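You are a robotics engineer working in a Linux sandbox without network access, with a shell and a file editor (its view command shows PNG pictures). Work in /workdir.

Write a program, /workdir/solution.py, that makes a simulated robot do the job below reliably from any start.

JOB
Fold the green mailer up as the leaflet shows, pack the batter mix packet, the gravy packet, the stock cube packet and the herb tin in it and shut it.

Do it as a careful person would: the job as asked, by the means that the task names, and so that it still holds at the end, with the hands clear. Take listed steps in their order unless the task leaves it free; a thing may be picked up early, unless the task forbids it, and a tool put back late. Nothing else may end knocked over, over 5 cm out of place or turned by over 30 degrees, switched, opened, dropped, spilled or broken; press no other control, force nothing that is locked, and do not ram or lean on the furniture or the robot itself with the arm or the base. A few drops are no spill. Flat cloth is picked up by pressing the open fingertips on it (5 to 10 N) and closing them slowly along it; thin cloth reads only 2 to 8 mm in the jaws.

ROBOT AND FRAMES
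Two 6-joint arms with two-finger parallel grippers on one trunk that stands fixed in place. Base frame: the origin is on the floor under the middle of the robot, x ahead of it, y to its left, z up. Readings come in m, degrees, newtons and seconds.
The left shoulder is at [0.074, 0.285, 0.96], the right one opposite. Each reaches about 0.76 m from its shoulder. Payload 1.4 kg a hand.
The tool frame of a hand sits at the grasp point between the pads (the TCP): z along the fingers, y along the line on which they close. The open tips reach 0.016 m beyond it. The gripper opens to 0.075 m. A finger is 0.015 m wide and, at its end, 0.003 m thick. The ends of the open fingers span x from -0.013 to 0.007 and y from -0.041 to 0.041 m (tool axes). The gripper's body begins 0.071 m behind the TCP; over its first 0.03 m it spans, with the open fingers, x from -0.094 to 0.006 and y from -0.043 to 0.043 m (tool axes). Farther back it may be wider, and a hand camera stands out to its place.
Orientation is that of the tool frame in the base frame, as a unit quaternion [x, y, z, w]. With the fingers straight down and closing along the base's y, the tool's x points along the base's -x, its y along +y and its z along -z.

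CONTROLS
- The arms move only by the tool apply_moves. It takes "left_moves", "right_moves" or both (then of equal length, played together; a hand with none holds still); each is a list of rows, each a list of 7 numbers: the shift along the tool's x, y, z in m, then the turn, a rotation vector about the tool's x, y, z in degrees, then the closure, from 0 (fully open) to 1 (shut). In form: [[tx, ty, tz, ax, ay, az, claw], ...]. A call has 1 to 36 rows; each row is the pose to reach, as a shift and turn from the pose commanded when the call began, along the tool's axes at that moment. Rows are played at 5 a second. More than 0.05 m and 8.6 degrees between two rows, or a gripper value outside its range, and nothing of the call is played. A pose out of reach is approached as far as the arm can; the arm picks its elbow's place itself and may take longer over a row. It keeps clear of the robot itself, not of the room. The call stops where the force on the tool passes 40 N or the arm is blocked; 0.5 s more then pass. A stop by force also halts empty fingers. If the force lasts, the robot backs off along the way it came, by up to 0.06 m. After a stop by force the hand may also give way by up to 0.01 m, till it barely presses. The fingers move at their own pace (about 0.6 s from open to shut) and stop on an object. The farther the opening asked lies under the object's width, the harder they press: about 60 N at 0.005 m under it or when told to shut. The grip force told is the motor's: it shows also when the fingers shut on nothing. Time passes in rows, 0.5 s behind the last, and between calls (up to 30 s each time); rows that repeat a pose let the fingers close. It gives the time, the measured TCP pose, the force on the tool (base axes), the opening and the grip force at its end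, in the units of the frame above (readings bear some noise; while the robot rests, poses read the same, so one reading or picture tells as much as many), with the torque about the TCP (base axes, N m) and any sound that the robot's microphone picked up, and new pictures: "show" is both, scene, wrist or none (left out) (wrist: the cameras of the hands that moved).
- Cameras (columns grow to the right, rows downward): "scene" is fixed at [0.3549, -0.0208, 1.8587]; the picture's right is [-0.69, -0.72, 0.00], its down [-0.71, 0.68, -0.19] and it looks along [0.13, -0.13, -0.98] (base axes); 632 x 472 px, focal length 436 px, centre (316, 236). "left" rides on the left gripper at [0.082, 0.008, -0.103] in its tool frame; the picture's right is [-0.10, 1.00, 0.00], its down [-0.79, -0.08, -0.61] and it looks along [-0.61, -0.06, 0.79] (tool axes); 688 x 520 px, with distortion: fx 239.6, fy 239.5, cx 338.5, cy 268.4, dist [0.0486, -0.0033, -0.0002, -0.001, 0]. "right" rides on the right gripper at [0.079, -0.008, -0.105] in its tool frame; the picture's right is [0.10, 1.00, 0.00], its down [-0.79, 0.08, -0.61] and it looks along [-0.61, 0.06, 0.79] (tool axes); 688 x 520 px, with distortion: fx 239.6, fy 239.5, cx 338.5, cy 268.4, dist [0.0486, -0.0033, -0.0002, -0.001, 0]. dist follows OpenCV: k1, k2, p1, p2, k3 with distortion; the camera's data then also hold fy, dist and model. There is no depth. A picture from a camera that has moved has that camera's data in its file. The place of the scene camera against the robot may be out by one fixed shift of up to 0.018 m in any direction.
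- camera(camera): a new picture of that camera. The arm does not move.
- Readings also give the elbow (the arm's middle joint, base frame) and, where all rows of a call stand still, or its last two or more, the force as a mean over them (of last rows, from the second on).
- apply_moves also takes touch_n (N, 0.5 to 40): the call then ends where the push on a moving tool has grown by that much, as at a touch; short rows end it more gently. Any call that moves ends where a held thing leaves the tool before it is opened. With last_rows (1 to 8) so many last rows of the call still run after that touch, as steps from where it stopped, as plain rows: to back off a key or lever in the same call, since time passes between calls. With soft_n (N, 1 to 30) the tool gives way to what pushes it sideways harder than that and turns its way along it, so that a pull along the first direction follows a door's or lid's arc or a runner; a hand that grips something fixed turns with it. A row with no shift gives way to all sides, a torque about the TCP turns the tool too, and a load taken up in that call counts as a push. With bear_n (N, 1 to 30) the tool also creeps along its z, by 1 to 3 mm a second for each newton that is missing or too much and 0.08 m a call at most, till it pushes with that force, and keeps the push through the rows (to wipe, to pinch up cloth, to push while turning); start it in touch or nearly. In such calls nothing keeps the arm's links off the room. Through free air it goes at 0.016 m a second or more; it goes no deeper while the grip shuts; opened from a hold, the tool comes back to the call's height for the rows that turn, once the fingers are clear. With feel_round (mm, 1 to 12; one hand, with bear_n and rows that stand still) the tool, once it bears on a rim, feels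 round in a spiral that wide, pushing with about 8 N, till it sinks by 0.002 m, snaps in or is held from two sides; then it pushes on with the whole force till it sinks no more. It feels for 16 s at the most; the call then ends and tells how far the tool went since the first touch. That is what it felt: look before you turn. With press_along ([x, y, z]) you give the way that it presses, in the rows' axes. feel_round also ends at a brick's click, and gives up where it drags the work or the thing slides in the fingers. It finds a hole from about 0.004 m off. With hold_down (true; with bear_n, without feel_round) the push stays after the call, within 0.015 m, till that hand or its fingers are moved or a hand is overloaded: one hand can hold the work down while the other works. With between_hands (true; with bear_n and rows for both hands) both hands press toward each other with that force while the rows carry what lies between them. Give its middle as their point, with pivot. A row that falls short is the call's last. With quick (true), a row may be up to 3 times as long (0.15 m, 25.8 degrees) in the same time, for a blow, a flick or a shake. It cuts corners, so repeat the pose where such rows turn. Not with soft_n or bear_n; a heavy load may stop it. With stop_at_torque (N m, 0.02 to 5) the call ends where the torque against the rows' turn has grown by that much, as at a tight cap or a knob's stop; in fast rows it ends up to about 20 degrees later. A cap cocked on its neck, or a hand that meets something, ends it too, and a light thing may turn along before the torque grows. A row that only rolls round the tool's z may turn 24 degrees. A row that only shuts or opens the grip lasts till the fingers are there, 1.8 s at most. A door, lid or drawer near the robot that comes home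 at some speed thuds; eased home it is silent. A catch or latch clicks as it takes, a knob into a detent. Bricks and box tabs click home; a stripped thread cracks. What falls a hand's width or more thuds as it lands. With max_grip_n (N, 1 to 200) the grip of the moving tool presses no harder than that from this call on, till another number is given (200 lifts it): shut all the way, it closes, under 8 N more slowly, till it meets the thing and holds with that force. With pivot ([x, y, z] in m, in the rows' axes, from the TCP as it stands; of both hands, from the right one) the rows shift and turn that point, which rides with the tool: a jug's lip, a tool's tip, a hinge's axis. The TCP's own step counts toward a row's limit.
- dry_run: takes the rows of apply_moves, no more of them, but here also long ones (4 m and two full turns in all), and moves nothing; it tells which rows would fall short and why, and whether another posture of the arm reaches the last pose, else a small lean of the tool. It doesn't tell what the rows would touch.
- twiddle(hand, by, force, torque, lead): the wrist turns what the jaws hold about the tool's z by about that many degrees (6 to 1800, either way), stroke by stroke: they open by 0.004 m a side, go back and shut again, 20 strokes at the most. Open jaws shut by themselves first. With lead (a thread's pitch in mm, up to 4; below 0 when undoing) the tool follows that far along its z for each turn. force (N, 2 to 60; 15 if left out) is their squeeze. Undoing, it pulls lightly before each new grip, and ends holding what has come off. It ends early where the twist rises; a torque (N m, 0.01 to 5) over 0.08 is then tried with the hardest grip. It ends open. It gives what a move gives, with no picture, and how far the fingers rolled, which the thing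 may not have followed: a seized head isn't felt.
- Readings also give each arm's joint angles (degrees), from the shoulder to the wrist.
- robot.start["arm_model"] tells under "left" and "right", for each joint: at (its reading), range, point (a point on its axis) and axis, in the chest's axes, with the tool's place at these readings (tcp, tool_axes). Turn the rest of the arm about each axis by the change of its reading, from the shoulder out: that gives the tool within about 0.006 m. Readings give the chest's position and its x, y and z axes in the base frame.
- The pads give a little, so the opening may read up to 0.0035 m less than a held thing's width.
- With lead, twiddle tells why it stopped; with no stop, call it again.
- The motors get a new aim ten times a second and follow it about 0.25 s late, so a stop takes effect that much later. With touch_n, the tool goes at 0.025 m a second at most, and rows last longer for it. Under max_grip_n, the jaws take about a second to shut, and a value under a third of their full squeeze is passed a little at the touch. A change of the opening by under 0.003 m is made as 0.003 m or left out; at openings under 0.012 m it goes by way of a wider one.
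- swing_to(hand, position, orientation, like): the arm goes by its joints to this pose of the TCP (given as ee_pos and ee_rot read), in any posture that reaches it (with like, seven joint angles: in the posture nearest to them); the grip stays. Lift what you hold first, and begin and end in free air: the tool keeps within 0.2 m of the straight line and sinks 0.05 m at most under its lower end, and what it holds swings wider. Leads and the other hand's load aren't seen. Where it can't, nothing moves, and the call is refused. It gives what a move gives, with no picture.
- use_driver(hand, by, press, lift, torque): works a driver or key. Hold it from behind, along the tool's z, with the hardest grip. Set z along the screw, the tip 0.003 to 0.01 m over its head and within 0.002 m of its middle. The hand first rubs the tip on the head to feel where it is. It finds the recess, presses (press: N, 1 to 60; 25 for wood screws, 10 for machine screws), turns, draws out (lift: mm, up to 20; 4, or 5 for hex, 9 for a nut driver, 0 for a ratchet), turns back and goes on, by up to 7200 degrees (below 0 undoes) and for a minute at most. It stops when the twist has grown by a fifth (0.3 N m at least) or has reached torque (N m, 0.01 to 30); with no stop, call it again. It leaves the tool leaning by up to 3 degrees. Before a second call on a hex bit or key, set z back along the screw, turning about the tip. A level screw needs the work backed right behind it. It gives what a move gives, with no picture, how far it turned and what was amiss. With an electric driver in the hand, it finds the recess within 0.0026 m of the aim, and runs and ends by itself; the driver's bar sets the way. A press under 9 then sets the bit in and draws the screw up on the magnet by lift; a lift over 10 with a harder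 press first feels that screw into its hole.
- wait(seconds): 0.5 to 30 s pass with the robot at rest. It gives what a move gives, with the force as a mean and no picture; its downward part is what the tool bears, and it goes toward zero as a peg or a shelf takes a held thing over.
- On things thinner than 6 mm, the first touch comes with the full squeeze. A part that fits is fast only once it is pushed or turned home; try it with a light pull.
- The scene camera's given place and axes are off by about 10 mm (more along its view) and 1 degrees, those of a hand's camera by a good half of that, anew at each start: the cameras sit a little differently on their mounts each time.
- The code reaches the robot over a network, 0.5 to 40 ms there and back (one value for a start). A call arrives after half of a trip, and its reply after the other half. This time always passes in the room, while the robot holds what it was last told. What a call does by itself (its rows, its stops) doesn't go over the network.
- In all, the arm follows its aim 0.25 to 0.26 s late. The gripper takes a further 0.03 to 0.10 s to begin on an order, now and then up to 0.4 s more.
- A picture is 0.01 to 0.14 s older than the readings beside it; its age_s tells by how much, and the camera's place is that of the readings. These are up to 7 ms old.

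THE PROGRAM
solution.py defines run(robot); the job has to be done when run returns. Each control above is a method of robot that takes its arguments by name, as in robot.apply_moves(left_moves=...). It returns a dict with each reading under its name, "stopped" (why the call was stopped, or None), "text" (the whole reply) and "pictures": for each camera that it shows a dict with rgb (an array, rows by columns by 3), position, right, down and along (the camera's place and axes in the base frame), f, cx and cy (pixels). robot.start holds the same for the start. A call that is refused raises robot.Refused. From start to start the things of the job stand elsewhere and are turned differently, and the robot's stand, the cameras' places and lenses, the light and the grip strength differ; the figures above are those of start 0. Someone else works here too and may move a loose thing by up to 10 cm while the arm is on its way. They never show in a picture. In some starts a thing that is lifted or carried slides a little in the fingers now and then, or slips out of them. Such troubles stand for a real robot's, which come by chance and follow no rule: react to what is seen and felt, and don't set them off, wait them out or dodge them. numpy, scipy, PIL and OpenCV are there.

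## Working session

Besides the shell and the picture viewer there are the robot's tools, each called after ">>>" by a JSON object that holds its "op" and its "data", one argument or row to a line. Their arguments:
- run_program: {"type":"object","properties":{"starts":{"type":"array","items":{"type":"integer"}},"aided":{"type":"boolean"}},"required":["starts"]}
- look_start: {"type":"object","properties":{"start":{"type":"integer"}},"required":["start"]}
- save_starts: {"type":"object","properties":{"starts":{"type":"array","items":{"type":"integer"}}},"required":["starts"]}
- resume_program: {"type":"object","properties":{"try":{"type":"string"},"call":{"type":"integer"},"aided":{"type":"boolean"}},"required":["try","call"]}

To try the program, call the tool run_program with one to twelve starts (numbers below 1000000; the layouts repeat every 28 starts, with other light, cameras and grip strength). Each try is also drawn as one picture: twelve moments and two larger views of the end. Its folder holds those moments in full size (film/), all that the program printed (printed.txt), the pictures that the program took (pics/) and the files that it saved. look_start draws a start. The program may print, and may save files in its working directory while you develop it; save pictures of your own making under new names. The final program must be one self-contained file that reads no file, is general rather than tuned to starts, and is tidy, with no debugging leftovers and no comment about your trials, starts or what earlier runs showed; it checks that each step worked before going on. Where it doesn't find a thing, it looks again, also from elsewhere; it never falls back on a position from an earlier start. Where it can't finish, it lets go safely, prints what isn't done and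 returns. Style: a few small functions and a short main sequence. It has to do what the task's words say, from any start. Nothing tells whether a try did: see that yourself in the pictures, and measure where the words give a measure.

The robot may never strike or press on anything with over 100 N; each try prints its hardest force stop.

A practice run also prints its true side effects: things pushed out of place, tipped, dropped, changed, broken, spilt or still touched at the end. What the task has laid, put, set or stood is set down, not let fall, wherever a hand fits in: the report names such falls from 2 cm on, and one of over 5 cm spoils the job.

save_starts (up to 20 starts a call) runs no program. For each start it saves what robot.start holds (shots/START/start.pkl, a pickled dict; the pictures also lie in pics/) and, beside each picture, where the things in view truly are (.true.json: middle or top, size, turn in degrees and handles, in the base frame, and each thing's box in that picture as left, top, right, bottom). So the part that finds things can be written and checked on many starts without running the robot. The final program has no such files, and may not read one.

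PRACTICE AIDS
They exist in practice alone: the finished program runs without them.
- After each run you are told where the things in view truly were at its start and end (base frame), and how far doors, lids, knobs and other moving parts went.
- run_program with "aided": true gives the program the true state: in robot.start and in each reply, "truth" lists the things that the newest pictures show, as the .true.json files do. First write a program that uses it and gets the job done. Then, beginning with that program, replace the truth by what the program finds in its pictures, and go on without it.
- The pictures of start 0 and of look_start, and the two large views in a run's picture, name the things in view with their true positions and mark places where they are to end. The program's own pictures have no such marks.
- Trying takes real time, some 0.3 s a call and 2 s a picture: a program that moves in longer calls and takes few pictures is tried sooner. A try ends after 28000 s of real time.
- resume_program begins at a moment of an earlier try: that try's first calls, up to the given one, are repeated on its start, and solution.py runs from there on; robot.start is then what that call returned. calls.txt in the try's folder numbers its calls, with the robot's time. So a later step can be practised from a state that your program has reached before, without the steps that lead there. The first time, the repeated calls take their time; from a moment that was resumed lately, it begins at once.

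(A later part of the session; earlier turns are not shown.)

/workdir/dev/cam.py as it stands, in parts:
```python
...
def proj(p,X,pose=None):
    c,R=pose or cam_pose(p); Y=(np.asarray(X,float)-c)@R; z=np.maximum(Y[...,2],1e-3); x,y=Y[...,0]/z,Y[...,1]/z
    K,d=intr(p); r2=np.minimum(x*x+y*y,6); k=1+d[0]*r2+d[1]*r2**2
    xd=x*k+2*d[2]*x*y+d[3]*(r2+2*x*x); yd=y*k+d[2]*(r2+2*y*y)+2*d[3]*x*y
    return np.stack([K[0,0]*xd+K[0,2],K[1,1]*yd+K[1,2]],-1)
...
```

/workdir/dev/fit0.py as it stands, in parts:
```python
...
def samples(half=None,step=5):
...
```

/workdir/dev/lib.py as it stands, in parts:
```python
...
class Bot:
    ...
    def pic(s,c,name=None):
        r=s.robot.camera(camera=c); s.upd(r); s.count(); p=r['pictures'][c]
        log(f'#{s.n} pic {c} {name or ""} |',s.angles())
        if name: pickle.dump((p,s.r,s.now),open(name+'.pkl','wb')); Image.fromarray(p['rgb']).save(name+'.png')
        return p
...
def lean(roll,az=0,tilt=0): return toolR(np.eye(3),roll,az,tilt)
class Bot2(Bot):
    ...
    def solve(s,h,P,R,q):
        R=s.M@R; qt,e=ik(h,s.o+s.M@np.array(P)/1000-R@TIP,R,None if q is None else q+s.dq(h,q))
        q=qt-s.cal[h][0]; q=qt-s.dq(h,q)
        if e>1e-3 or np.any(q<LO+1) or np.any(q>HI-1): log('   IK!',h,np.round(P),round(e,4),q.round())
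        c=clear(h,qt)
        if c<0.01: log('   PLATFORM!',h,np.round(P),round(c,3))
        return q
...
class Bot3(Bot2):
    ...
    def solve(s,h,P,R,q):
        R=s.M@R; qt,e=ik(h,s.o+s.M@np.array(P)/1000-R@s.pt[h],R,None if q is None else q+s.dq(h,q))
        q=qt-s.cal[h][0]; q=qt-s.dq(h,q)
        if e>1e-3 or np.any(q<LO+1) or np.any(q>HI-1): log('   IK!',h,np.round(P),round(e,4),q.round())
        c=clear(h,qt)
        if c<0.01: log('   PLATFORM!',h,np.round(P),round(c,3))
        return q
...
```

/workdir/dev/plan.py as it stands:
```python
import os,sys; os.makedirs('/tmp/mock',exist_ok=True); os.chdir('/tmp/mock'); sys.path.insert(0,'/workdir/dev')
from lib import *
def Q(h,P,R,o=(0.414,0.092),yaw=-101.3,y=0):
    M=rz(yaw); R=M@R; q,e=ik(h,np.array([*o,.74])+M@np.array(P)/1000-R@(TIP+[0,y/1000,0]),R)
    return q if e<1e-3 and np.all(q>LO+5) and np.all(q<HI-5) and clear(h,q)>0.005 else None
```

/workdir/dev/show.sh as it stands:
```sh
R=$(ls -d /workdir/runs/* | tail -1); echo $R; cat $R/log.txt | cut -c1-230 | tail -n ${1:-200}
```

>>> {"op": "resume_program", "data": {
  "try": "030_start21",
  "call": 80,
  "aided": true
}}

```text
start 21: the program ran to its end; ended at 295 s after 25 calls; force stops 0; side effects: kit box is still touched; picture: runs/031_start21/film.png
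truly, at the start (base frame, m): green mailer middle [0.414, 0.092, 0.741], turned -101.0 degrees; batter mix packet middle [0.533, -0.244, 0.755], turned -33.0 degrees; green mailer inside top [0.418, 0.091, 0.743], turned -101.0 degrees; gravy packet middle [0.489, -0.304, 0.754], turned -38.0 degrees; stock cube packet middle [0.445, -0.363, 0.753], turned -34.0 degrees; herb tin middle [0.401, -0.423, 0.754], turned -39.0 degrees; green mailer right front ear middle [0.291, -0.021, 0.741], turned to -0.0 degrees (shut 90.0, open 0.0); green mailer front wall middle [0.317, 0.112, 0.741], turned to 0.0 degrees (shut 90.0, open 0.0); green mailer right outer wall middle [0.386, -0.046, 0.741], turned to 0.0 degrees (shut 90.0, open 0.0); green mailer right wall top middle [0.378, -0.081, 0.741], turned to 0.0 degrees (shut 90.0, open 0.0); green mailer right inner wall middle [0.371, -0.116, 0.741], turned to 0.0 degrees (shut 90.0, open 0.0); green mailer right back ear middle [0.483, -0.06, 0.741], turned to 0.0 degrees (shut 90.0, open 0.0); small steel tray middle [0.469, -0.331, 0.746], turned -36.0 degrees; green mailer left front ear middle [0.345, 0.243, 0.741], turned to -0.0 degrees (shut 90.0, open 0.0); green mailer back wall middle [0.511, 0.072, 0.741], turned to -0.0 degrees (shut 90.0, open 0.0); green mailer left outer wall middle [0.442, 0.23, 0.741], turned to 0.0 degrees (shut 90.0, open 0.0)
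truly, at the end (base frame, m): green mailer middle [0.411, 0.08, 0.741], turned -101.0 degrees; batter mix packet middle [0.533, -0.244, 0.755], turned -33.0 degrees; green mailer inside top [0.415, 0.079, 0.743], turned -101.0 degrees; gravy packet middle [0.489, -0.304, 0.754], turned -38.0 degrees; stock cube packet middle [0.445, -0.363, 0.753], turned -34.0 degrees; herb tin middle [0.401, -0.423, 0.754], turned -39.0 degrees; green mailer left inner wall middle [0.445, 0.256, 0.775], turned to 81.2 degrees (shut 90.0, open 0.0); green mailer left wall top middle [0.445, 0.253, 0.742], turned to 9.7 degrees (shut 90.0, open 0.0); green mailer right outer wall middle [0.384, -0.058, 0.741], turned to 0.0 degrees (shut 90.0, open 0.0); green mailer left outer wall middle [0.438, 0.218, 0.742], turned to 0.0 degrees (shut 90.0, open 0.0); green mailer right wall top middle [0.377, -0.094, 0.741], turned to 0.0 degrees (shut 90.0, open 0.0); green mailer right back ear middle [0.481, -0.071, 0.742], turned to 0.0 degrees (shut 90.0, open 0.0); green mailer back wall middle [0.508, 0.061, 0.741], turned to 0.0 degrees (shut 90.0, open 0.0); green mailer right front ear middle [0.289, -0.034, 0.742], turned to 0.0 degrees (shut 90.0, open 0.0); green mailer front wall middle [0.314, 0.099, 0.741], turned to 0.0 degrees (shut 90.0, open 0.0); green mailer left front ear middle [0.341, 0.231, 0.742], turned to -0.0 degrees (shut 90.0, open 0.0)
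truly, parts that move: green mailer right front ear turns from 90 (shut) to 0 (open) degrees: -0 at the start, -0 to -0 on the way, 0 at the end; green mailer front wall turns from 90 (shut) to 0 (open) degrees: 0 at the start, 0 to 0 on the way, 0 at the end; green mailer right outer wall turns from 90 (shut) to 0 (open) degrees: 0 at the start, 0 to 0 on the way, 0 at the end; green mailer right wall top turns from 90 (shut) to 0 (open) degrees: 0 at the start, 0 to 0 on the way, 0 at the end; green mailer right inner wall turns from 90 (shut) to 0 (open) degrees: 0 at the start, 0 to 0 on the way, 0 at the end; green mailer right back ear turns from 90 (shut) to 0 (open) degrees: 0 at the start, 0 to 0 on the way, 0 at the end; green mailer left front ear turns from 90 (shut) to 0 (open) degrees: -0 at the start, -0 to -0 on the way, -0 at the end; green mailer back wall turns from 90 (shut) to 0 (open) degrees: -0 at the start, -0 to -0 on the way, 0 at the end
```

```bash
cd /workdir; dev/show.sh | cut -c1-170
```

```text
/workdir/runs/031_start21
#81  | l(-176 0.2 109.7) e(-1 0 0) r(0 0 0) F(1 0 -2) g75 | M(0 0 2 y0 t0) LT=5.9 LI=57.1  
#82 jump | r(73 -9.7 91.4) e(13 -10 -9) r(0 -3 2) F(1 -1 -1) g75 | M(0 0 2 y0 t0) LT=5.9 LI=57.1  
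#83  | l(-261 -2.6 99.8) e(-1 -3 0) r(-1 0 0) F(1 -3 0) g29 | r(61 -1.3 17.1) e(1 -1 -3) r(0 -1 1) F(0 -1 1) g0 | M(0 0 2 y0 t0) LT=5.9 LI=57.1  
#84  | l(-245 0.5 39.8) e(0 0 0) r(0 0 0) F(0 -1 1) g0 | r(60 -0.4 4.2) e(0 0 1) r(0 0 1) F(0 0 2) g0 | M(0 0 1 y0 t0) LT=5.9 LI=57.1  
#85 hold | r(61 -0.4 0.4) e(1 0 -3) r(0 0 1) F(1 0 14) g0 | M(0 0 1 y0 t0) LT=5.9 LI=57.1  
#86 fold110 | l(-169 0.1 44.0) e(-4 0 -1) r(0 0 0) F(-2 2 1) g0 | M(0 0 1 y0 t0) LO=1.4 LT=14.8 LI=89.9  
#87 pic left c86 | LO=1.4 LT=14.8 LI=89.9
#88 back | l(-207 -4.7 35.7) e(1 -5 -2) r(-1 0 0) F(1 -2 0) g0 | M(0 0 1 y0 t0) LO=0.4 LT=9.6 LI=57.3  
#89 fold110 | l(-167 -2.5 45.2) e(-2 -3 0) r(-1 0 0) F(-2 2 0) g0 | M(0 0 1 y0 t0) LO=2.9 LT=15.3 LI=90.5  
#90 wait | l(-167 -2.4 45.1) e(-2 -2 0) r(-1 0 0) F(-1 2 0) g0 | r(61 -0.4 0.4) e(1 0 -3) r(0 0 1) F(1 1 15) g0 | M(0 0 1 y0 t0) LO=2.9 LT=15.3 LI=90.5  
#91 pic left c90 | LO=2.9 LT=15.3 LI=90.5
#92 back | l(-211 -3.3 35.5) e(-2 -3 -2) r(-1 0 0) F(0 -2 0) g0 | M(0 0 1 y0 t0) LO=0.5 LT=9.6 LI=57.3  
#93 fold110 | l(-169 -1.0 44.3) e(-5 -1 -1) r(0 0 0) F(-3 3 0) g0 | M(0 0 1 y0 t0) LO=1.3 LT=14.8 LI=88.9  
#94 pic left c93 | LO=1.3 LT=14.8 LI=88.9
#95 back | l(-207 -3.6 37.6) e(2 -4 0) r(0 0 0) F(1 -1 0) g0 | M(0 0 1 y0 t0) LO=0.8 LT=9.6 LI=57.3  
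#96 fold130 | l(-155 -3.0 38.1) e(-4 -3 1) r(-1 0 0) F(-2 1 1) g0 | M(0 0 1 y0 t0) LO=1.2 LT=18.5 LI=108.1  
#97 pic left c96 | LO=1.2 LT=18.5 LI=108.1
#98 back | l(-211 -3.9 36.3) e(-2 -4 -1) r(-1 0 0) F(0 -2 0) g0 | M(0 0 1 y0 t0) LO=0.8 LT=9.6 LI=60  
#99 fold150 | l(-146 -1.9 27.1) e(-5 -2 2) r(0 1 0) F(-3 0 1) g0 | M(0 0 1 y0 t0) LT=19 LI=128.2  
#100 pic left c99 | LT=19 LI=128.2
#101 back | l(-210 -3.3 35.6) e(-1 -3 -2) r(-1 0 0) F(2 -2 0) g0 | M(0 0 1 y0 t0) LO=0.4 LT=9.6 LI=68.2  
#102 fold170 | l(-139 -1.3 13.3) e(-3 -1 3) r(0 0 0) F(-1 0 2) g0 | M(0 0 1 y0 t0) LT=17.8 LI=152.4  
#103 pic left c102 | LT=17.8 LI=152.4
#104 back | l(-207 -2.6 35.6) e(2 -3 -2) r(-1 0 0) F(2 -1 2) g0 | M(0 0 1 y0 t0) LT=9.7 LI=81.2  
#105 wait | l(-207 -2.6 35.6) e(1 -3 -2) r(-1 0 0) F(1 -3 1) g0 | r(61 -0.6 0.4) e(1 -1 -3) r(0 0 1) F(0 0 14) g0 | M(0 0 1 y0 t0) LT=9.7 LI=81.2  
```

```bash
cd /workdir; cat > /tmp/lay.py <<'E'
import sys; sys.path.insert(0,'/workdir/dev')
import pickle,json,cv2,numpy as np
from cam import *
from PIL import Image
ims=[]
for s in range(28):
    st=pickle.load(open(f'shots/{s}/start.pkl','rb')); p=st['pictures']['scene']
    res=0.005; xs=np.arange(0.95,-0.05,-res); ys=np.arange(0.75,-0.65,-res)
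    Y,X=np.meshgrid(ys,xs); uv=proj(p,np.stack([X,Y,np.full_like(X,.74)],-1)).astype(np.float32)
    im=cv2.remap(p['rgb'],uv[...,0],uv[...,1],cv2.INTER_LINEAR).copy()
    px=lambda x,y:(int((0.75-y)/res),int((0.95-x)/res))
    for y in(.3,-.3): cv2.circle(im,px(.06,y),int(.49/res),(255,0,0),1); cv2.circle(im,px(.06,y),3,(255,0,0),-1)
    m=[t for t in json.load(open(f'shots/{s}/pics/000_scene.true.json'))['things'] if t['name']=='green mailer']
    cv2.putText(im,f"{s} "+(f"{m[0]['centre'][0]:.2f} {m[0]['centre'][1]:.2f} {m[0]['yaw']:.0f}" if m else ''),(2,12),0,.42,(255,255,0),1)
    ims.append(im)
ims+=[ims[0]*0]*2
Image.fromarray(np.vstack([np.hstack(ims[i:i+6]) for i in range(0,30,6)])).save('view/lay.png')
E
python3 /tmp/lay.py
```

```text
(no output)
```

View /workdir/view/lay.png

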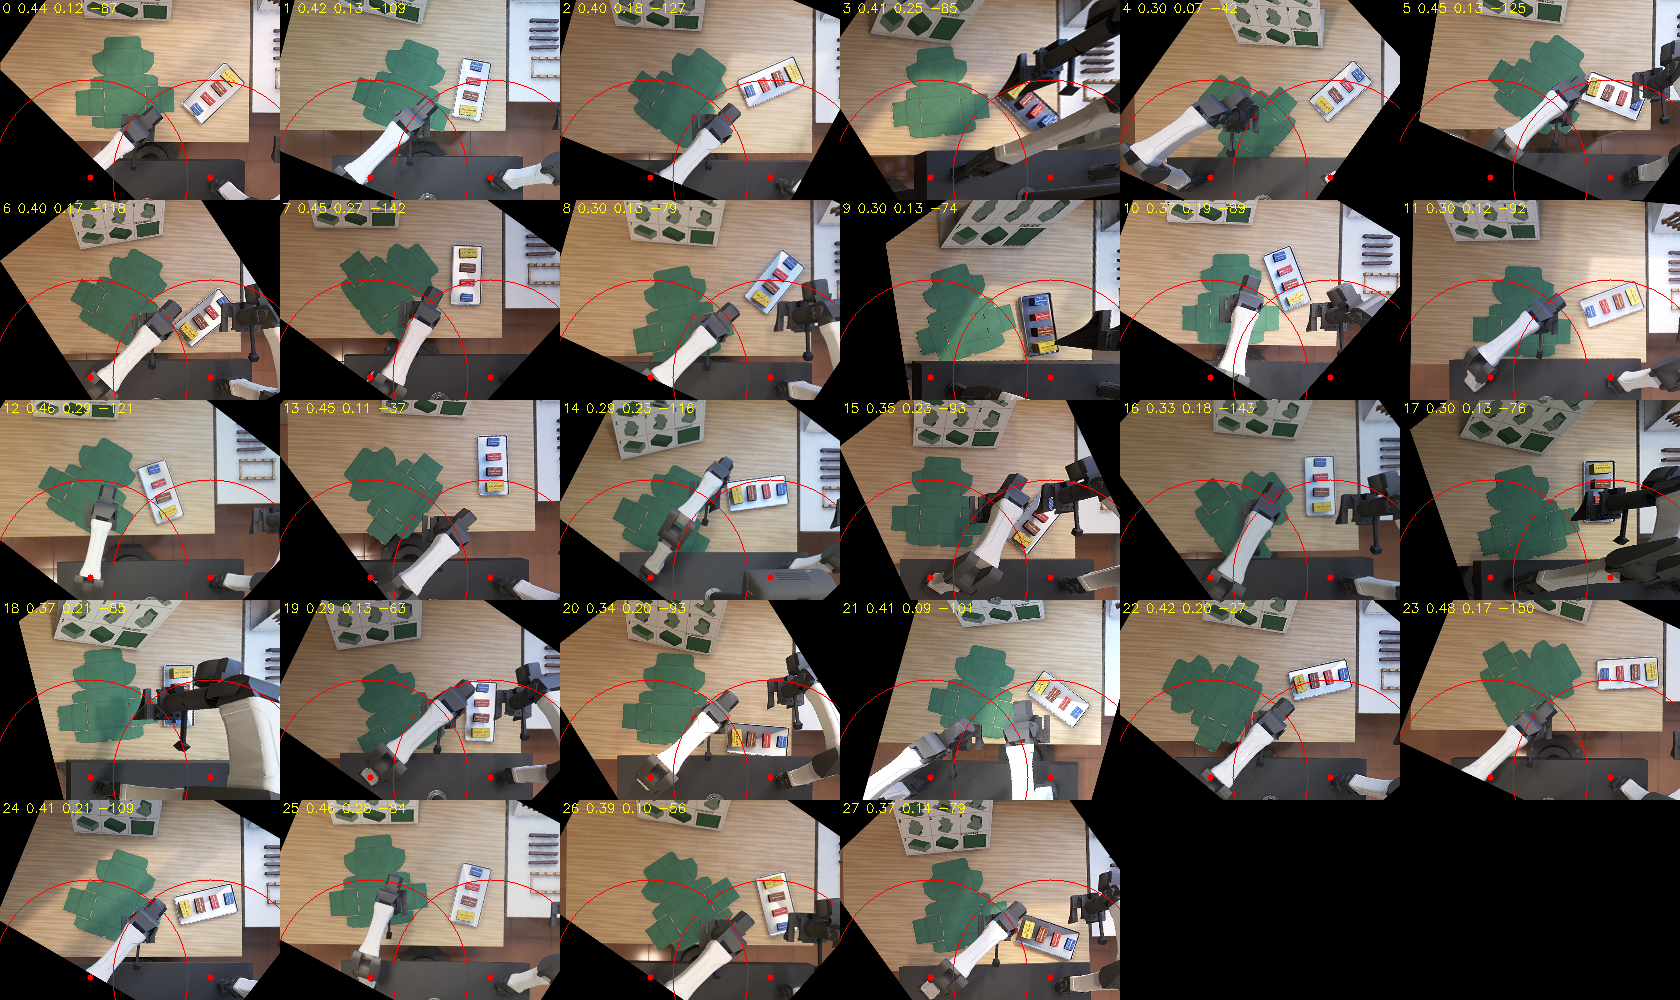

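```bash
cd /workdir; cat > /tmp/a.py <<'E'
import sys; sys.path.insert(0,'/workdir/dev')
from plan import *
# left arm, tip at distance r straight ahead; lean in 4 directions; for 3 rolls
for z in (3,60):
  for roll in (90,0,180):
    print('z',z,'roll',roll)
    for r in (.16,.2,.25,.3,.35,.4,.45,.5,.55):
        out=[]
        for az in (270,315,0,90,180,225):
            ok=[t for t in range(0,71,5) if Q('left',(0,0,z),lean(roll,az,t),(0.06+r,0.3),-90) is not None]
            out.append(f"az{az}:{min(ok)}-{max(ok)}" if ok else f'az{az}:-')
        print('  ',r,*out)
E
python3 /tmp/a.py
```

```text
z 3 roll 90
   0.16 az270:30-60 az315:40-70 az0:55-70 az90:- az180:55-70 az225:40-70
   0.2 az270:10-55 az315:15-60 az0:55-70 az90:- az180:55-70 az225:15-60
   0.25 az270:0-45 az315:0-50 az0:0-70 az90:0-35 az180:0-70 az225:0-50
   0.3 az270:0-35 az315:0-40 az0:0-70 az90:0-50 az180:0-70 az225:0-40
   0.35 az270:0-25 az315:0-35 az0:0-65 az90:0-55 az180:0-65 az225:0-35
   0.4 az270:0-15 az315:0-25 az0:0-60 az90:0-60 az180:0-60 az225:0-25
   0.45 az270:0-5 az315:0-10 az0:0-45 az90:0-65 az180:0-45 az225:0-10
   0.5 az270:- az315:- az0:- az90:5-70 az180:- az225:-
   0.55 az270:- az315:- az0:- az90:15-70 az180:- az225:-
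z 3 roll 0
   0.16 az270:10-65 az315:15-45 az0:- az90:- az180:40-70 az225:15-70
   0.2 az270:0-55 az315:0-50 az0:0-30 az90:0-10 az180:0-70 az225:0-65
   0.25 az270:0-45 az315:0-50 az0:0-35 az90:0-30 az180:0-70 az225:0-55
   0.3 az270:0-40 az315:0-45 az0:0-40 az90:0-40 az180:0-70 az225:0-45
   0.35 az270:0-30 az315:0-40 az0:0-45 az90:0-45 az180:0-70 az225:0-40
   0.4 az270:0-20 az315:0-30 az0:0-45 az90:0-55 az180:0-65 az225:0-30
   0.45 az270:0-15 az315:0-20 az0:0-50 az90:0-60 az180:0-55 az225:0-20
   0.5 az270:0-5 az315:0-10 az0:0-45 az90:0-70 az180:0-35 az225:0-5
   0.55 az270:- az315:- az0:- az90:5-70 az180:- az225:-
z 3 roll 180
   0.16 az270:10-65 az315:15-70 az0:40-70 az90:- az180:- az225:15-45
   0.2 az270:0-55 az315:0-65 az0:0-70 az90:0-10 az180:0-30 az225:0-50
   0.25 az270:0-45 az315:0-55 az0:0-70 az90:0-30 az180:0-35 az225:0-50
   0.3 az270:0-40 az315:0-45 az0:0-70 az90:0-40 az180:0-40 az225:0-45
   0.35 az270:0-30 az315:0-40 az0:0-70 az90:0-45 az180:0-45 az225:0-40
   0.4 az270:0-20 az315:0-30 az0:0-65 az90:0-55 az180:0-45 az225:0-30
   0.45 az270:0-15 az315:0-20 az0:0-55 az90:0-60 az180:0-50 az225:0-20
   0.5 az270:0-5 az315:0-5 az0:0-35 az90:0-70 az180:0-45 az225:0-10
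   0.55 az270:- az315:- az0:- az90:5-70 az180:- az225:-
z 60 roll 90
   0.16 az270:0-55 az315:0-65 az0:0-15 az90:0-0 az180:0-15 az225:0-65
   0.2 az270:0-50 az315:0-55 az0:0-15 az90:0-0 az180:0-15 az225:0-55
   0.25 az270:0-40 az315:0-45 az0:0-70 az90:0-15 az180:0-70 az225:0-45
   0.3 az270:0-30 az315:0-35 az0:0-65 az90:0-50 az180:0-65 az225:0-35
   0.35 az270:0-20 az315:0-30 az0:0-60 az90:0-65 az180:0-60 az225:0-30
   0.4 az270:0-15 az315:0-20 az0:0-55 az90:0-70 az180:0-55 az225:0-20
   0.45 az270:0-5 az315:0-5 az0:0-40 az90:0-70 az180:0-40 az225:0-5
   0.5 az270:- az315:- az0:- az90:5-70 az180:- az225:-
   0.55 az270:- az315:- az0:- az90:15-70 az180:- az225:-
z 60 roll 0
   0.16 az270:10-55 az315:15-45 az0:- az90:- az180:70-70 az225:15-65
   0.2 az270:0-50 az315:0-50 az0:0-30 az90:0-10 az180:0-70 az225:0-60
   0.25 az270:0-40 az315:0-45 az0:0-35 az90:0-30 az180:0-70 az225:0-50
   0.3 az270:0-30 az315:0-40 az0:0-40 az90:0-40 az180:0-70 az225:0-40
   0.35 az270:0-25 az315:0-30 az0:0-45 az90:0-55 az180:0-65 az225:0-35
   0.4 az270:0-20 az315:0-25 az0:0-45 az90:0-60 az180:0-60 az225:0-25
   0.45 az270:0-10 az315:0-15 az0:0-50 az90:0-65 az180:0-50 az225:0-15
   0.5 az270:0-0 az315:0-5 az0:0-40 az90:0-70 az180:0-30 az225:0-5
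   0.55 az270:- az315:- az0:- az90:10-70 az180:- az225:-
z 60 roll 180
   0.16 az270:10-55 az315:15-65 az0:70-70 az90:- az180:- az225:15-45
   0.2 az270:0-50 az315:0-60 az0:0-70 az90:0-10 az180:0-30 az225:0-50
   0.25 az270:0-40 az315:0-50 az0:0-70 az90:0-30 az180:0-35 az225:0-45
   0.3 az270:0-30 az315:0-40 az0:0-70 az90:0-40 az180:0-40 az225:0-40
   0.35 az270:0-25 az315:0-35 az0:0-65 az90:0-55 az180:0-45 az225:0-30
   0.4 az270:0-20 az315:0-25 az0:0-60 az90:0-60 az180:0-45 az225:0-25
   0.45 az270:0-10 az315:0-15 az0:0-50 az90:0-65 az180:0-50 az225:0-15
   0.5 az270:0-0 az315:0-5 az0:0-30 az90:0-70 az180:0-40 az225:0-5
   0.55 az270:- az315:- az0:- az90:10-70 az180:- az225:-
```

```bash
cd /workdir; python3 - <<'E'
from PIL import Image
import numpy as np,cv2
a=np.array(Image.open('runs/028_start21/a.png')); b=np.array(Image.open('runs/031_start21/c86.png'))
out=[]
for im in(a,b):
    c=im[200:520,160:560].astype(float); c=(255*(c/255)**0.55).astype(np.uint8); c=cv2.resize(c,None,fx=2.2,fy=2.2,interpolation=cv2.INTER_CUBIC)
    for u in range(200,560,50): cv2.line(c,(int((u-160+.5)*2.2),0),(int((u-160+.5)*2.2),10),(255,0,0)); cv2.putText(c,str(u),(int((u-160)*2.2),22),0,.4,(255,0,0))
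    for v in range(250,520,50): cv2.line(c,(0,int((v-200+.5)*2.2)),(10,int((v-200+.5)*2.2)),(255,0,0)); cv2.putText(c,str(v),(12,int((v-200)*2.2)),0,.4,(255,0,0))
    out.append(c)
Image.fromarray(np.hstack(out)).save('view/m.png')
E
```

```text
(no output)
```

View /workdir/view/m.png

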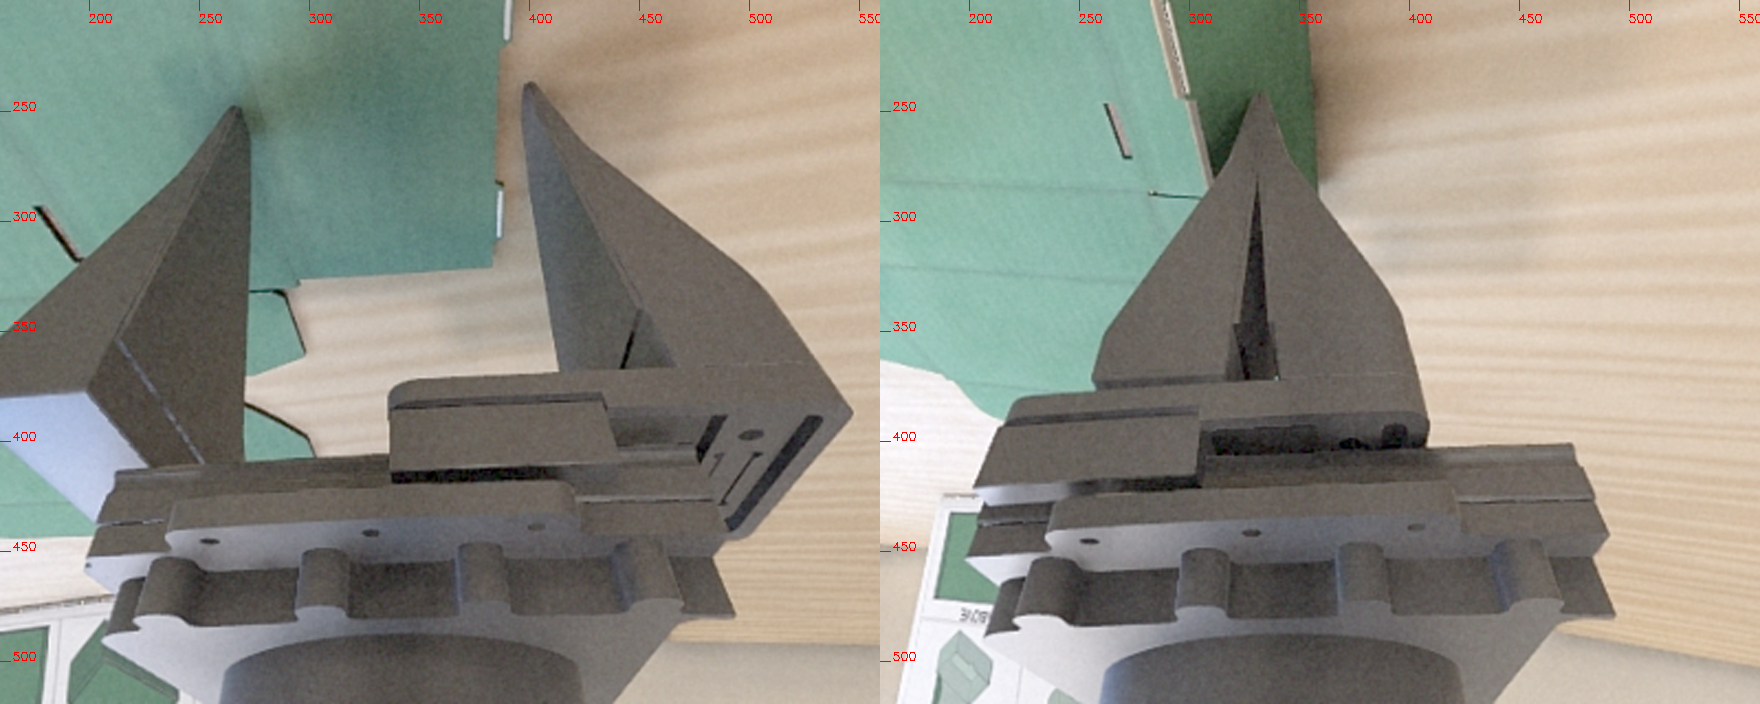

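View /workdir/runs/031_start21/film.png

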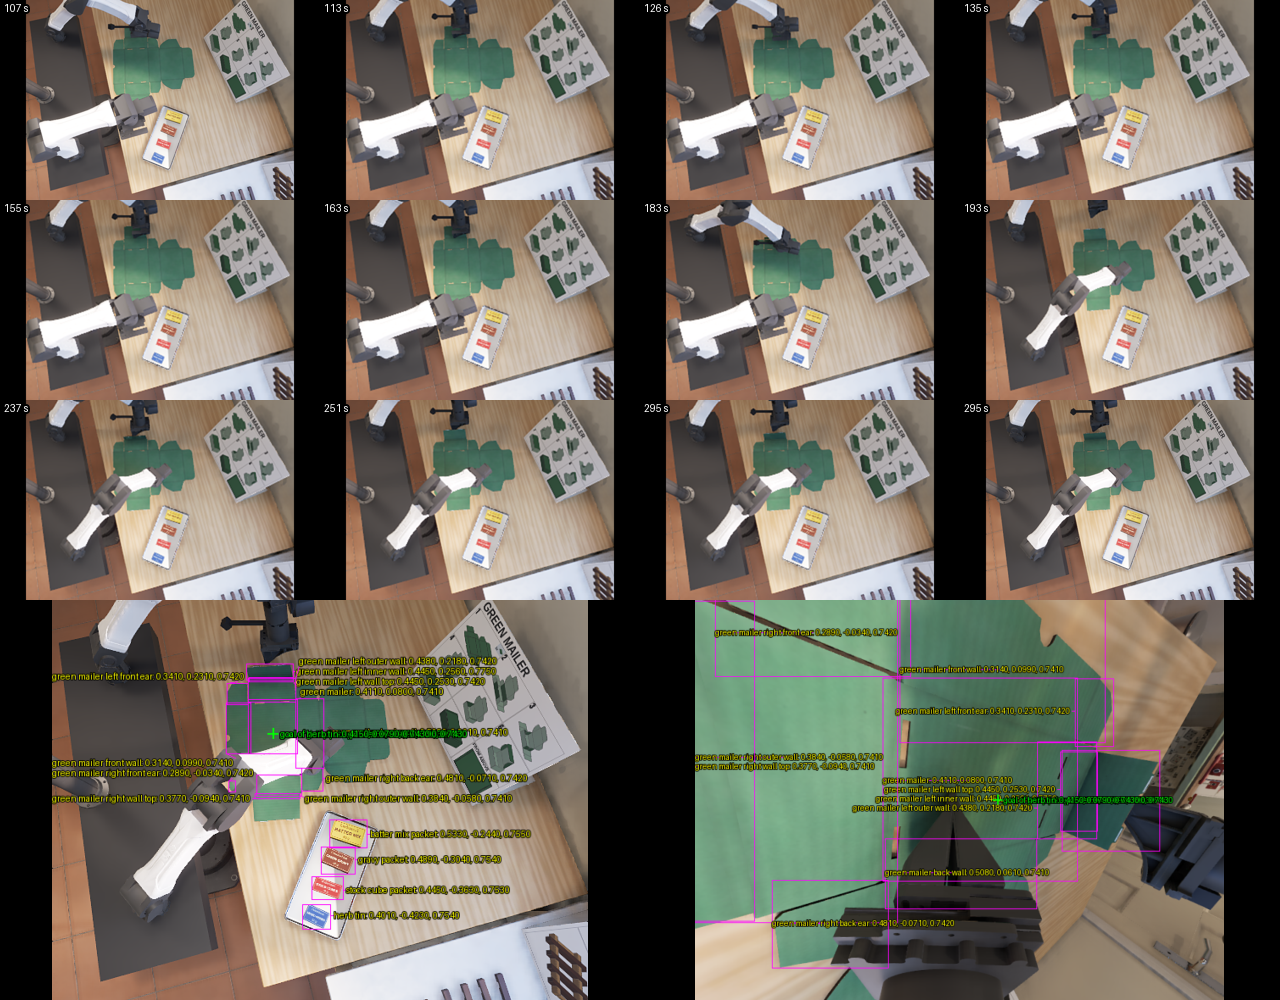

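```bash
cd /workdir; cat > /tmp/a.py <<'E'
import sys; sys.path.insert(0,'/workdir/dev')
import pickle
from kin import *; from cam import *
def toolray(f,uv):
    p,r,_=pickle.load(open(f,'rb')); P=np.array(r['left_ee_pos']); R=Rot.from_quat(r['left_ee_rot']).as_matrix()
    c,v=ray(p,[uv]); return R.T@(c-P),R.T@v[0]
px=lambda x,y,k=0:((x-880*k)/2.2+160-.5,y/2.2+200-.5)
def tri(a,b,s):
    c1,v1=toolray('runs/028_start21/a.pkl',px(*a)); c2,v2=toolray('runs/031_start21/c86.pkl',px(*b,1))
    c1=c1-[0,s*.0375,0]; A=sum(np.eye(3)-np.outer(v,v) for v in(v1,v2)); B=(np.eye(3)-np.outer(v1,v1))@c1+(np.eye(3)-np.outer(v2,v2))@c2
    return (np.linalg.solve(A,B)*1000).round(1)
print('tip+',tri((533,84),(1261,92),1),'tip-',tri((236,106),(1259,92),-1))
print('knee+',tri((585,147),(1288,157),1))
print('shoulder+',tri((768,292),(1399,311),1))
print('root+',tri((852,411),(1428,428),1))
print('rack end',tri((388,392),(1010,405),1))
print('root- inner',tri((88,392),(1238,388),-1), 'pad end',tri((118,343),(1234,326),-1),tri((640,310),(1268,323),1))
# points on the inner plane y=+-37.5 of the open fingers
for name,pts,s in(('far edge -',[(243,112),(250,150),(248,250),(246,350),(243,458)],-1),('far edge +',[(523,90),(527,150),(540,260),(557,370)],1),('near edge -',[(236,108),(200,185),(150,280),(90,390)],-1)):
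    for a in pts:
        c,v=toolray('runs/028_start21/a.pkl',px(*a)); print(name,((c+v*(s*.0375-c[1])/v[1])*1000).round(1))
E
python3 /tmp/a.py; cat dev/col.py; python3 -c "
import pickle;print(pickle.load(open('/workdir/dev/caps.pkl','rb')))"
```

```text
tip+ [10.2 -1.9  7.2] tip- [ 7.2 -2.9 12.7]
knee+ [  7.9   4.1 -16.3]
shoulder+ [  6.1  20.7 -53.8]
root+ [  5.7  21.1 -71.3]
rack end [  6.9 -37.  -66.6]
root- inner [  9.8  -3.8 -66.7] pad end [  6.4  -5.5 -55.8] [  9.1   0.2 -57.4]
far edge - [  7.5 -37.5   8.6]
far edge - [ -2.1 -37.5   5.1]
far edge - [-17.5 -37.5 -15.7]
far edge - [-31.6 -37.5 -34.2]
far edge - [-45.  -37.5 -52.1]
far edge + [-3.9 37.5 26.2]
far edge + [-18.1  37.5  16.2]
far edge + [-38.5  37.5  -7.3]
far edge + [-53.   37.5 -31.1]
near edge - [ 10.9 -37.5   5.2]
near edge - [ 11.7 -37.5 -24.3]
near edge - [ 13.6 -37.5 -49.5]
near edge - [ 15.2 -37.5 -68.3]
import pickle
from kin import *
CAP,XC=pickle.load(open('/workdir/dev/caps.pkl','rb'))
def frames(h,q):
    P,A,tcp=chain(h); R=np.eye(3); t=np.zeros(3); out=[]
    for i in range(6):
        Ri=rod(A[i],np.radians(q[i]-Q0[i])); t=t+R@(P[i]-Ri@P[i]); R=R@Ri; out.append((R,R@P[i]+t))
    out[5]=(R@DOWN,R@tcp+t); return out
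def segs(h,q,c):
    Fr=frames(h,q); A=[];B=[];r=[]
    for k,(l,_,_,_,f) in enumerate(CAP):
        a,b,rr=XC[7*k:7*k+3],XC[7*k+3:7*k+6],XC[7*k+6]; R,t=Fr[l]
        for s in ((1,-1) if f else (1 if h=='left' else -1,)):
            m=np.array([1,s,1]); o=np.array([0,f*s*0.0375*(1-c),0]); A.append(t+R@(a*m+o)); B.append(t+R@(b*m+o)); r.append(rr)
    return np.array(A),np.array(B),np.array(r)
def segdist(a,b,c,d):
    u=(b-a)[:,None]; v=(d-c)[None]; w=a[:,None]-c[None]
    A=(u*u).sum(-1)+1e-12;Bq=(u*v).sum(-1);C=(v*v).sum(-1)+1e-12;Dq=(u*w).sum(-1);E=(v*w).sum(-1)
    s=np.clip((Bq*E-C*Dq)/(A*C-Bq*Bq+1e-14),0,1); t=np.clip((Bq*s+E)/C,0,1); s=np.clip((Bq*t-Dq)/A,0,1)
    return np.linalg.norm(w+s[...,None]*u-t[...,None]*v,axis=-1)
def gap(ql,qr,cl=1,cr=1):
    a,b,r=segs('left',ql,cl); c,d,r2=segs('right',qr,cr); return (segdist(a,b,c,d)-r[:,None]-r2).min()
([(1, (0, 0, 0), (0, 0, 0.264), 0.04, 0), (2, (0, 0, 0), (0.06, 0, 0.06), 0.045, 0), (2, (0.06, 0, 0.06), (0.245, 0, 0.06), 0.035, 0), (3, (0, -0.02, 0), (0, 0.02, 0), 0.04, 0), (3, (-0.02, 0, -0.07), (0.04, 0, -0.07), 0.04, 0), (5, (-0.044, 0, -0.2), (-0.044, 0, -0.11), 0.035, 0), (5, (-0.06, -0.04, -0.087), (-0.06, 0.04, -0.087), 0.025, 0), (5, (-0.02, -0.04, -0.087), (-0.02, 0.04, -0.087), 0.025, 0), (5, (-0.003, 0.002, 0.012), (-0.003, 0.012, -0.06), 0.008, 1), (5, (-0.005, 0.002, 0.01), (-0.06, 0.012, -0.06), 0.008, 1), (5, (0.082, -0.01, -0.11), (0.082, 0.01, -0.11), 0.025, 0), (5, (0, 0, -0.15), (0.082, 0, -0.12), 0.012, 0)], array([-0.01357312, -0.02949   , -0.00484646, -0.00229189,  0.0035341 ,
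        0.26364923,  0.04208045, -0.00208139,  0.00123455,  0.00323484,
        0.03761776, -0.04458964,  0.0581748 ,  0.03903983,  0.06016017,
        0.01030233,  0.07835513,  0.24199379,  0.00901102,  0.05507784,
        0.04470854,  0.00486805, -0.00560517, -0.00212459, -0.03248904,
        0.0140754 ,  0.00599868,  0.04560914, -0.00144473,  0.00391331,
       -0.06634108,  0.06718797,  0.00035552, -0.06900367,  0.03593249,
       -0.0489971 , -0.0096558 , -0.21888735, -0.04882331, -0.00751854,
       -0.11253898,  0.00330673, -0.09029353, -0.07110253, -0.06861012,
       -0.05687658,  0.07614107, -0.09783249,  0.00160376, -0.02880703,
       -0.07481694, -0.08040031, -0.01730081,  0.0359405 , -0.09530524,
        0.00113761, -0.0008903 ,  0.01051295,  0.01095322,  0.01182743,
        0.02758976, -0.08288113,  0.00082161, -0.00502621,  0.00425497,
        0.00649507, -0.10331996,  0.03198925, -0.06304183,  0.00115443,
        0.1037095 ,  0.00186478, -0.11515855,  0.08738211,  0.0153148 ,
       -0.08647514,  0.00321704,  0.00437502, -0.00180637, -0.11959236,
        0.09773543, -0.00035521, -0.1364759 ,  0.00152987]))
```

```bash
cd /workdir; cat dev/fit0.py; cat dev/errfit.py; ls runs/00[3-9]*/ | head -60; python3 -c "
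import json;print(json.load(open('shots/21/pics/000_left.json')))
import pickle;s=pickle.load(open('shots/21/start.pkl','rb'));print({k:(v if k not in('pictures','arm_model','text') else '..') for k,v in s.items()});print({k:v for k,v in s['pictures']['left'].items() if k!='rgb'})"
```

```text
import numpy as np, cv2, pickle
from scipy.optimize import least_squares
from scipy.ndimage import map_coordinates
from cam import *; from kin import *
HALF=[(0,-120.5),(5,-122),(9,-125.5),(10.5,-131),(105,-131),(105,-128.5),(141,-126),(166,-112),(166,-72),(105,-69),(105,-66.5),(176,-66.5),(176,-63),(243,-60),(243,60),(176,63),(176,66.5),(105,66.5),(105,69),(166,72),(166,112),(141,126),(105,128.5),(105,131),(96.5,131),(96.5,133),(112,139),(125,149),(140,167),(153,188),(153,232),(96.5,254),(96.5,261),(92,261),(92,299),(89,309),(82,316),(72,319),(0,319)]
def samples(half=None,step=5):
    H=np.array(half or HALF,float); P=np.r_[H,H[::-1]*[-1,1]]; pts=[];nrm=[]
    for a,b in zip(P[:-1],P[1:]):
        L=np.linalg.norm(b-a)
        if L<8: continue
        n=int(L//step); t=(b-a)/L
        for k in range(n):
            m=a+(b-a)*(k+.5)/n
            if 63.5<abs(m[1])<73 and 100<abs(m[0])<166 and abs(t[0])>.9: continue
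            if abs(m[0])>240 and 22<abs(m[1])<50: continue
            pts.append(m); nrm.append([t[1],-t[0]])
    return np.c_[np.array(pts)/1000,np.full(len(pts),0.003)],np.c_[np.array(nrm),np.zeros(len(pts))]
def greenness(rgb):
    f=cv2.GaussianBlur(rgb.astype(np.float32),(0,0),0.7); return (f[...,1]-f[...,0])/(f[...,1]+f[...,0]+20)
def match(p,g,pose,X,N,rad):
    u=proj(p,X,pose); T=np.cross([0,0,1],N); t=proj(p,X+T*0.001,pose)-u; sc=np.linalg.norm(t,axis=1); t/=sc[:,None]+1e-9
    n=np.c_[t[:,1],-t[:,0]]; n*=np.sign(np.sum(n*(proj(p,X+N*0.001,pose)-u),1))[:,None]
    H,W=g.shape; ok=((X-pose[0])@pose[1][:,2]>0.03)&(u[:,0]>4)&(u[:,0]<W-5)&(u[:,1]>4)&(u[:,1]<H-5)
    s=np.arange(-rad-8,rad+8.01,0.5); S=u[:,None]+s[None,:,None]*n[:,None]
    v=map_coordinates(g,[S[...,1],S[...,0]],order=1,mode='nearest')
    k=16; i=np.arange(k,len(s)-k)
    d=v[:,i-2]-v[:,i+2]
    good=(v[:,i-5]>0.08)&(np.minimum(v[:,i+8],v[:,i+15])<-0.03)
    d=np.where(good,d,0)*(1-0.3*np.abs(s[i])/rad); j=d.argmax(1); r=np.arange(len(j)); ok&=d[r,j]>0.04
    jj=j+k; w=np.stack([np.maximum(v[r,jj+m-1]-v[r,jj+m+1],0) for m in range(-3,4)],1)**2; off=s[jj]+0.5*(w@np.arange(-3,4))/(w.sum(1)+1e-9)
    return ok,u+off[:,None]*n,n
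def fitpose(p,pose,X,N,rads=(30,20,12,6,4,3)):
    g=greenness(p['rgb']); c,R=pose
    for rad in rads:
        ok,m,n=match(p,g,(c,R),X,N,rad)
        if ok.sum()<15: return None,0,0
        f=lambda x:np.r_[np.sum((proj(p,X[ok],(c+x[:3],rv(x[3:])@R))-m[ok])*n[ok],1),x[:3]/0.02,x[3:]/4]
        s=least_squares(f,np.zeros(6),loss='soft_l1' if rad>10 else 'cauchy',f_scale=max(0.5,rad/6),x_scale=[.001]*3+[.3]*3); c,R=c+s.x[:3],rv(s.x[3:])@R
    e=s.fun[:-6]; return (c,R),int((abs(e)<1.5).sum()),np.median(abs(e))
if __name__=='__main__':
    from PIL import Image
    o=np.array([0.4135,0.092,0.74]); M=rz(-101.5); X,N=samples(); out={}; acc=[];ws=[]
    for h in('left','right'):
        for k in range(22):
            p,r,t=pickle.load(open(f'/workdir/runs/008_start21/c_{h}_{k}.pkl','rb'))
            c,R=cam_pose(p); p0=(M.T@(c-o),M.T@R); pose,n,e=fitpose(p,p0,X,N)
            if pose is None: print(h,k,'fail'); continue
            print(h,k,n,round(e,2),((pose[0]-p0[0])*1000).round(1),Rot.from_matrix(pose[1]@p0[1].T).as_rotvec(degrees=True).round(1))
            out[h,k]=(pose,n,e)
    pickle.dump(out,open('/workdir/dev/poses.pkl','wb'))
from fit0 import *
poses=pickle.load(open('poses.pkl','rb'))
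o=np.array([0.4135,0.092,0.74]); M=rz(-101.5)
def grav(h,q):
    p,R,ps,ax=fk(h,q,True)
    ms=[(1.2,(ps[1]+ps[2])/2,2),(1.0,(ps[2]+ps[3])/2,3),(0.45,ps[4],4),(0.4,ps[5],5),(0.6,p+R@[-0.04,0,-0.11],6)]
    return np.array([sum(m*9.81*np.cross(c-ps[i],[0,0,-1])@ax[i] for m,c,l in ms if l>i) for i in range(6)])
for h in('left','right'):
    D=[];prev=None
    for k in range(22):
        p,r,t=pickle.load(open(f'/workdir/runs/008_start21/c_{h}_{k}.pkl','rb'))
        q=q6(r,h); P=np.array(r[h+'_ee_pos']); R=Rot.from_quat(r[h+'_ee_rot']).as_matrix(); q,_=ik(h,P,R,q); c,Rc=cam_pose(p)
        pose=poses[h,k][0]
        D.append((q,R.T@(c-P),R.T@Rc,o+M@pose[0],M@pose[1],np.sign(q-prev) if prev is not None else np.zeros(6),grav(h,q))); prev=q
    print('mount',np.mean([d[1] for d in D],0),np.std([d[1] for d in D],0))
    for use in ([],['g'],['d'],['s'],['g','s'],['g','d','s']):
        def f(x,pr=True):
            E=[]
            for q,cm,Rm,c,Rc,dr,g in D:
                dq=x[:6]+('g' in use)*x[12:18]*g+('d' in use)*x[18:24]*dr+('s' in use)*x[24:30]*np.tanh(g/0.05)
                P,R=fk(h,q+dq); cc=P+R@(cm+x[6:9]/1000); RR=R@rv(x[9:12])@Rm
                tipv=Rm.T@(np.array([0,0,.016])-cm)
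                E.append(np.r_[((cc+RR@tipv)-(c+Rc@tipv))*1000,Rot.from_matrix(RR@Rc.T).as_rotvec(degrees=True)*3])
            E=np.array(E)
            return np.r_[E.ravel(),x[:6]/3,x[6:9]/4,x[9:12]/1,x[12:]/1] if pr else E
        s=least_squares(f,np.zeros(30)); E=f(s.x,False)
        print(h,use,'rms',np.sqrt((E**2).mean(0)).round(2),'\n   off',s.x[:6].round(2),'cam',s.x[6:12].round(1),'g',s.x[12:18].round(2),'d',s.x[18:24].round(2),'s',s.x[24:].round(2))
    print(np.array([d[6] for d in D]).round(1)[:6])
runs/003_start10/:
pics

runs/004_start10/:
calls.txt
film
film.png
pics
printed.txt
solution.py

runs/005_start10/:
film
film.png
log.txt
pics
printed.txt
solution.py

runs/006_start10/:
calls.txt
film
film.png
g1.pkl
g1.png
g2.pkl
g2.png
leaf1.pkl
leaf1.png
leaf2.pkl
leaf2.png
log.txt
pics
printed.txt
solution.py
st

runs/007_start21/:
a.pkl
a.png
calls.txt
film
film.png
log.txt
pics
printed.txt
s0.pkl
s0.png
s1.pkl
s1.png
s2.pkl
s2.png
solution.py
st

runs/008_start21/:
c_left_0.pkl
c_left_0.png
c_left_1.pkl
c_left_1.png
{'position': [0.1929, 0.0258, 1.0574], 'right': [0.11, 0.9939, -0.0002], 'down': [0.7799, -0.0862, 0.6199], 'along': [0.6162, -0.0684, -0.7846], 'f': 239.6, 'cx': 338.5, 'cy': 268.4, 'fy': 239.5, 'dist': [0.0486, -0.0033, -0.0002, -0.001, 0], 'model': 'radial', 'age_s': 0.071}
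{'stopped': None, 'text': '..', 'clock': 0.0, 'left_ee_pos': [0.2721, 0.0164, 0.9534], 'left_ee_rot': [0.007, 1.0, 0.0, 0.004], 'left_contact_force': [0.3, 0.2, -0.4], 'left_ft_torque': [0.0, 0.01, 0.01], 'left_finger_gap': 0.0751, 'left_gripper_force': 0.1, 'left_joint angles': [48.2, 24.3, 0.0, 81.0, 74.3, 90.4, 47.4], 'left_elbow': [0.146, 0.204, 1.2012], 'right_ee_pos': [0.2956, -0.2624, 0.9996], 'right_ee_rot': [-0.003, 1.0, 0.002, 0.0], 'right_contact_force': [-0.4, 0.9, -0.9], 'right_ft_torque': [0.0, 0.0, -0.01], 'right_finger_gap': 0.0751, 'right_gripper_force': 0.1, 'right_joint angles': [7.6, 2.2, 0.0, 97.9, 79.8, 89.8, 7.2], 'right_elbow': [0.0898, -0.296, 1.2239], 'chest position': [-0.0, -0.0001, 0.9602], 'chest axes': [[1.0, 0.0, 0.0], [0.0, 1.0, 0.0], [0.0, 0.0, 1.0]], 'pictures': '..', 'arm_model': '..'}
{'position': array([0.1929, 0.0258, 1.0574]), 'right': array([ 1.100e-01,  9.939e-01, -2.000e-04]), 'down': array([ 0.7799, -0.0862,  0.6199]), 'along': array([ 0.6162, -0.0684, -0.7846]), 'f': 239.6, 'cx': 338.5, 'cy': 268.4, 'fy': 239.5, 'dist': array([ 0.0486, -0.0033, -0.0002, -0.001 ,  0.    ]), 'model': 'radial', 'age_s': 0.071}
```

```bash
cd /workdir; cat > /tmp/a.py <<'E'
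import sys; sys.path.insert(0,'/workdir/dev')
import pickle,json,glob,cv2
from fit0 import *
X,N=samples(); L={}
for s in range(28):
    T={}
    for f in glob.glob(f'shots/{s}/pics/*.true.json'):
        for t in json.load(open(f))['things']: T[t['name']]=t
    st=pickle.load(open(f'shots/{s}/start.pkl','rb')); p=st['pictures']['scene']
    tr=T.get('small steel tray'); m=T.get('green mailer')
    if tr is None or m is None: print(s,'missing',tr is None,m is None); continue
    L[s]=dict(m=(*m['centre'][:2],m['yaw']),tray=(*tr['centre'][:2],tr['yaw']),items={k:(*v['centre'][:2],v['yaw']) for k,v in T.items() if k.endswith(('packet','tin'))})
    out=[]
    for xc,yaw in((.36,-90),(.36,-70),(.36,-50),(.40,-90),(.40,-70),(.40,-50)):
        for yc in np.arange(-.1,.4,.01):
            P=(X@rz(yaw).T)[:,:2]+[xc,yc]; Q=(P-tr['centre'][:2])@rz(tr['yaw'])[:2,:2]
            d=np.linalg.norm(np.maximum(abs(Q)-[.075,.15],0),axis=1).min()
            if d<.015: bad=yc
        out.append(f'{bad+.01:.2f}'); bad=-.11
    C=np.array([[a*.075,b*.15] for a in(-1,1) for b in(-1,1)])@rz(tr['yaw'])[:2,:2].T+tr['centre'][:2]
    print(s,L[s]['m'],L[s]['tray'],'leftmost',C[C[:,1].argmax()].round(2),*out)
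pickle.dump(L,open('dev/layouts.pkl','wb'))
E
python3 /tmp/a.py
```

```text
0 missing True False
1 missing True False
2 missing True False
3 missing True False
4 missing True False
5 (0.449, 0.132, -125.0) (0.453, -0.263, -21.0) leftmost [ 0.44 -0.1 ] 0.15 0.16 0.14 0.16 0.17 0.12
6 (0.395, 0.168, -118.0) (0.363, -0.265, 39.0) leftmost [ 0.33 -0.1 ] 0.15 0.11 0.09 0.15 0.10 0.04
7 missing True False
8 missing True False
9 (0.304, 0.133, -74.0) (0.327, -0.219, 98.0) leftmost [ 0.47 -0.12] 0.13 0.13 0.12 0.14 0.14 0.09
10 missing True False
11 missing True False
12 missing True False
13 missing True False
14 missing True False
15 (0.352, 0.235, -93.0) (0.339, -0.238, 51.0) leftmost [ 0.27 -0.09] 0.16 0.10 0.06 0.12 0.07 0.03
16 missing True False
17 missing True False
18 missing True False
19 (0.291, 0.134, -63.0) (0.371, -0.243, 87.0) leftmost [ 0.23 -0.16] 0.10 0.10 0.07 0.10 0.10 0.07
20 (0.34, 0.195, -93.0) (0.236, -0.229, -5.0) leftmost [ 0.17 -0.07] 0.18 0.13 0.10 0.13 0.11 0.06
21 (0.414, 0.092, -101.0) (0.469, -0.331, -36.0) leftmost [ 0.5  -0.17] -0.00 0.06 0.06 0.06 0.08 0.07
22 missing True False
23 missing True False
24 missing True False
25 missing True False
26 (0.388, 0.104, -56.0) (0.441, -0.314, -76.0) leftmost [ 0.57 -0.2 ] 0.02 0.02 0.01 0.03 0.03 0.02
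27 (0.372, 0.143, -79.0) (0.287, -0.286, -20.0) leftmost [ 0.27 -0.12] 0.13 0.11 0.06 0.12 0.08 0.04
```

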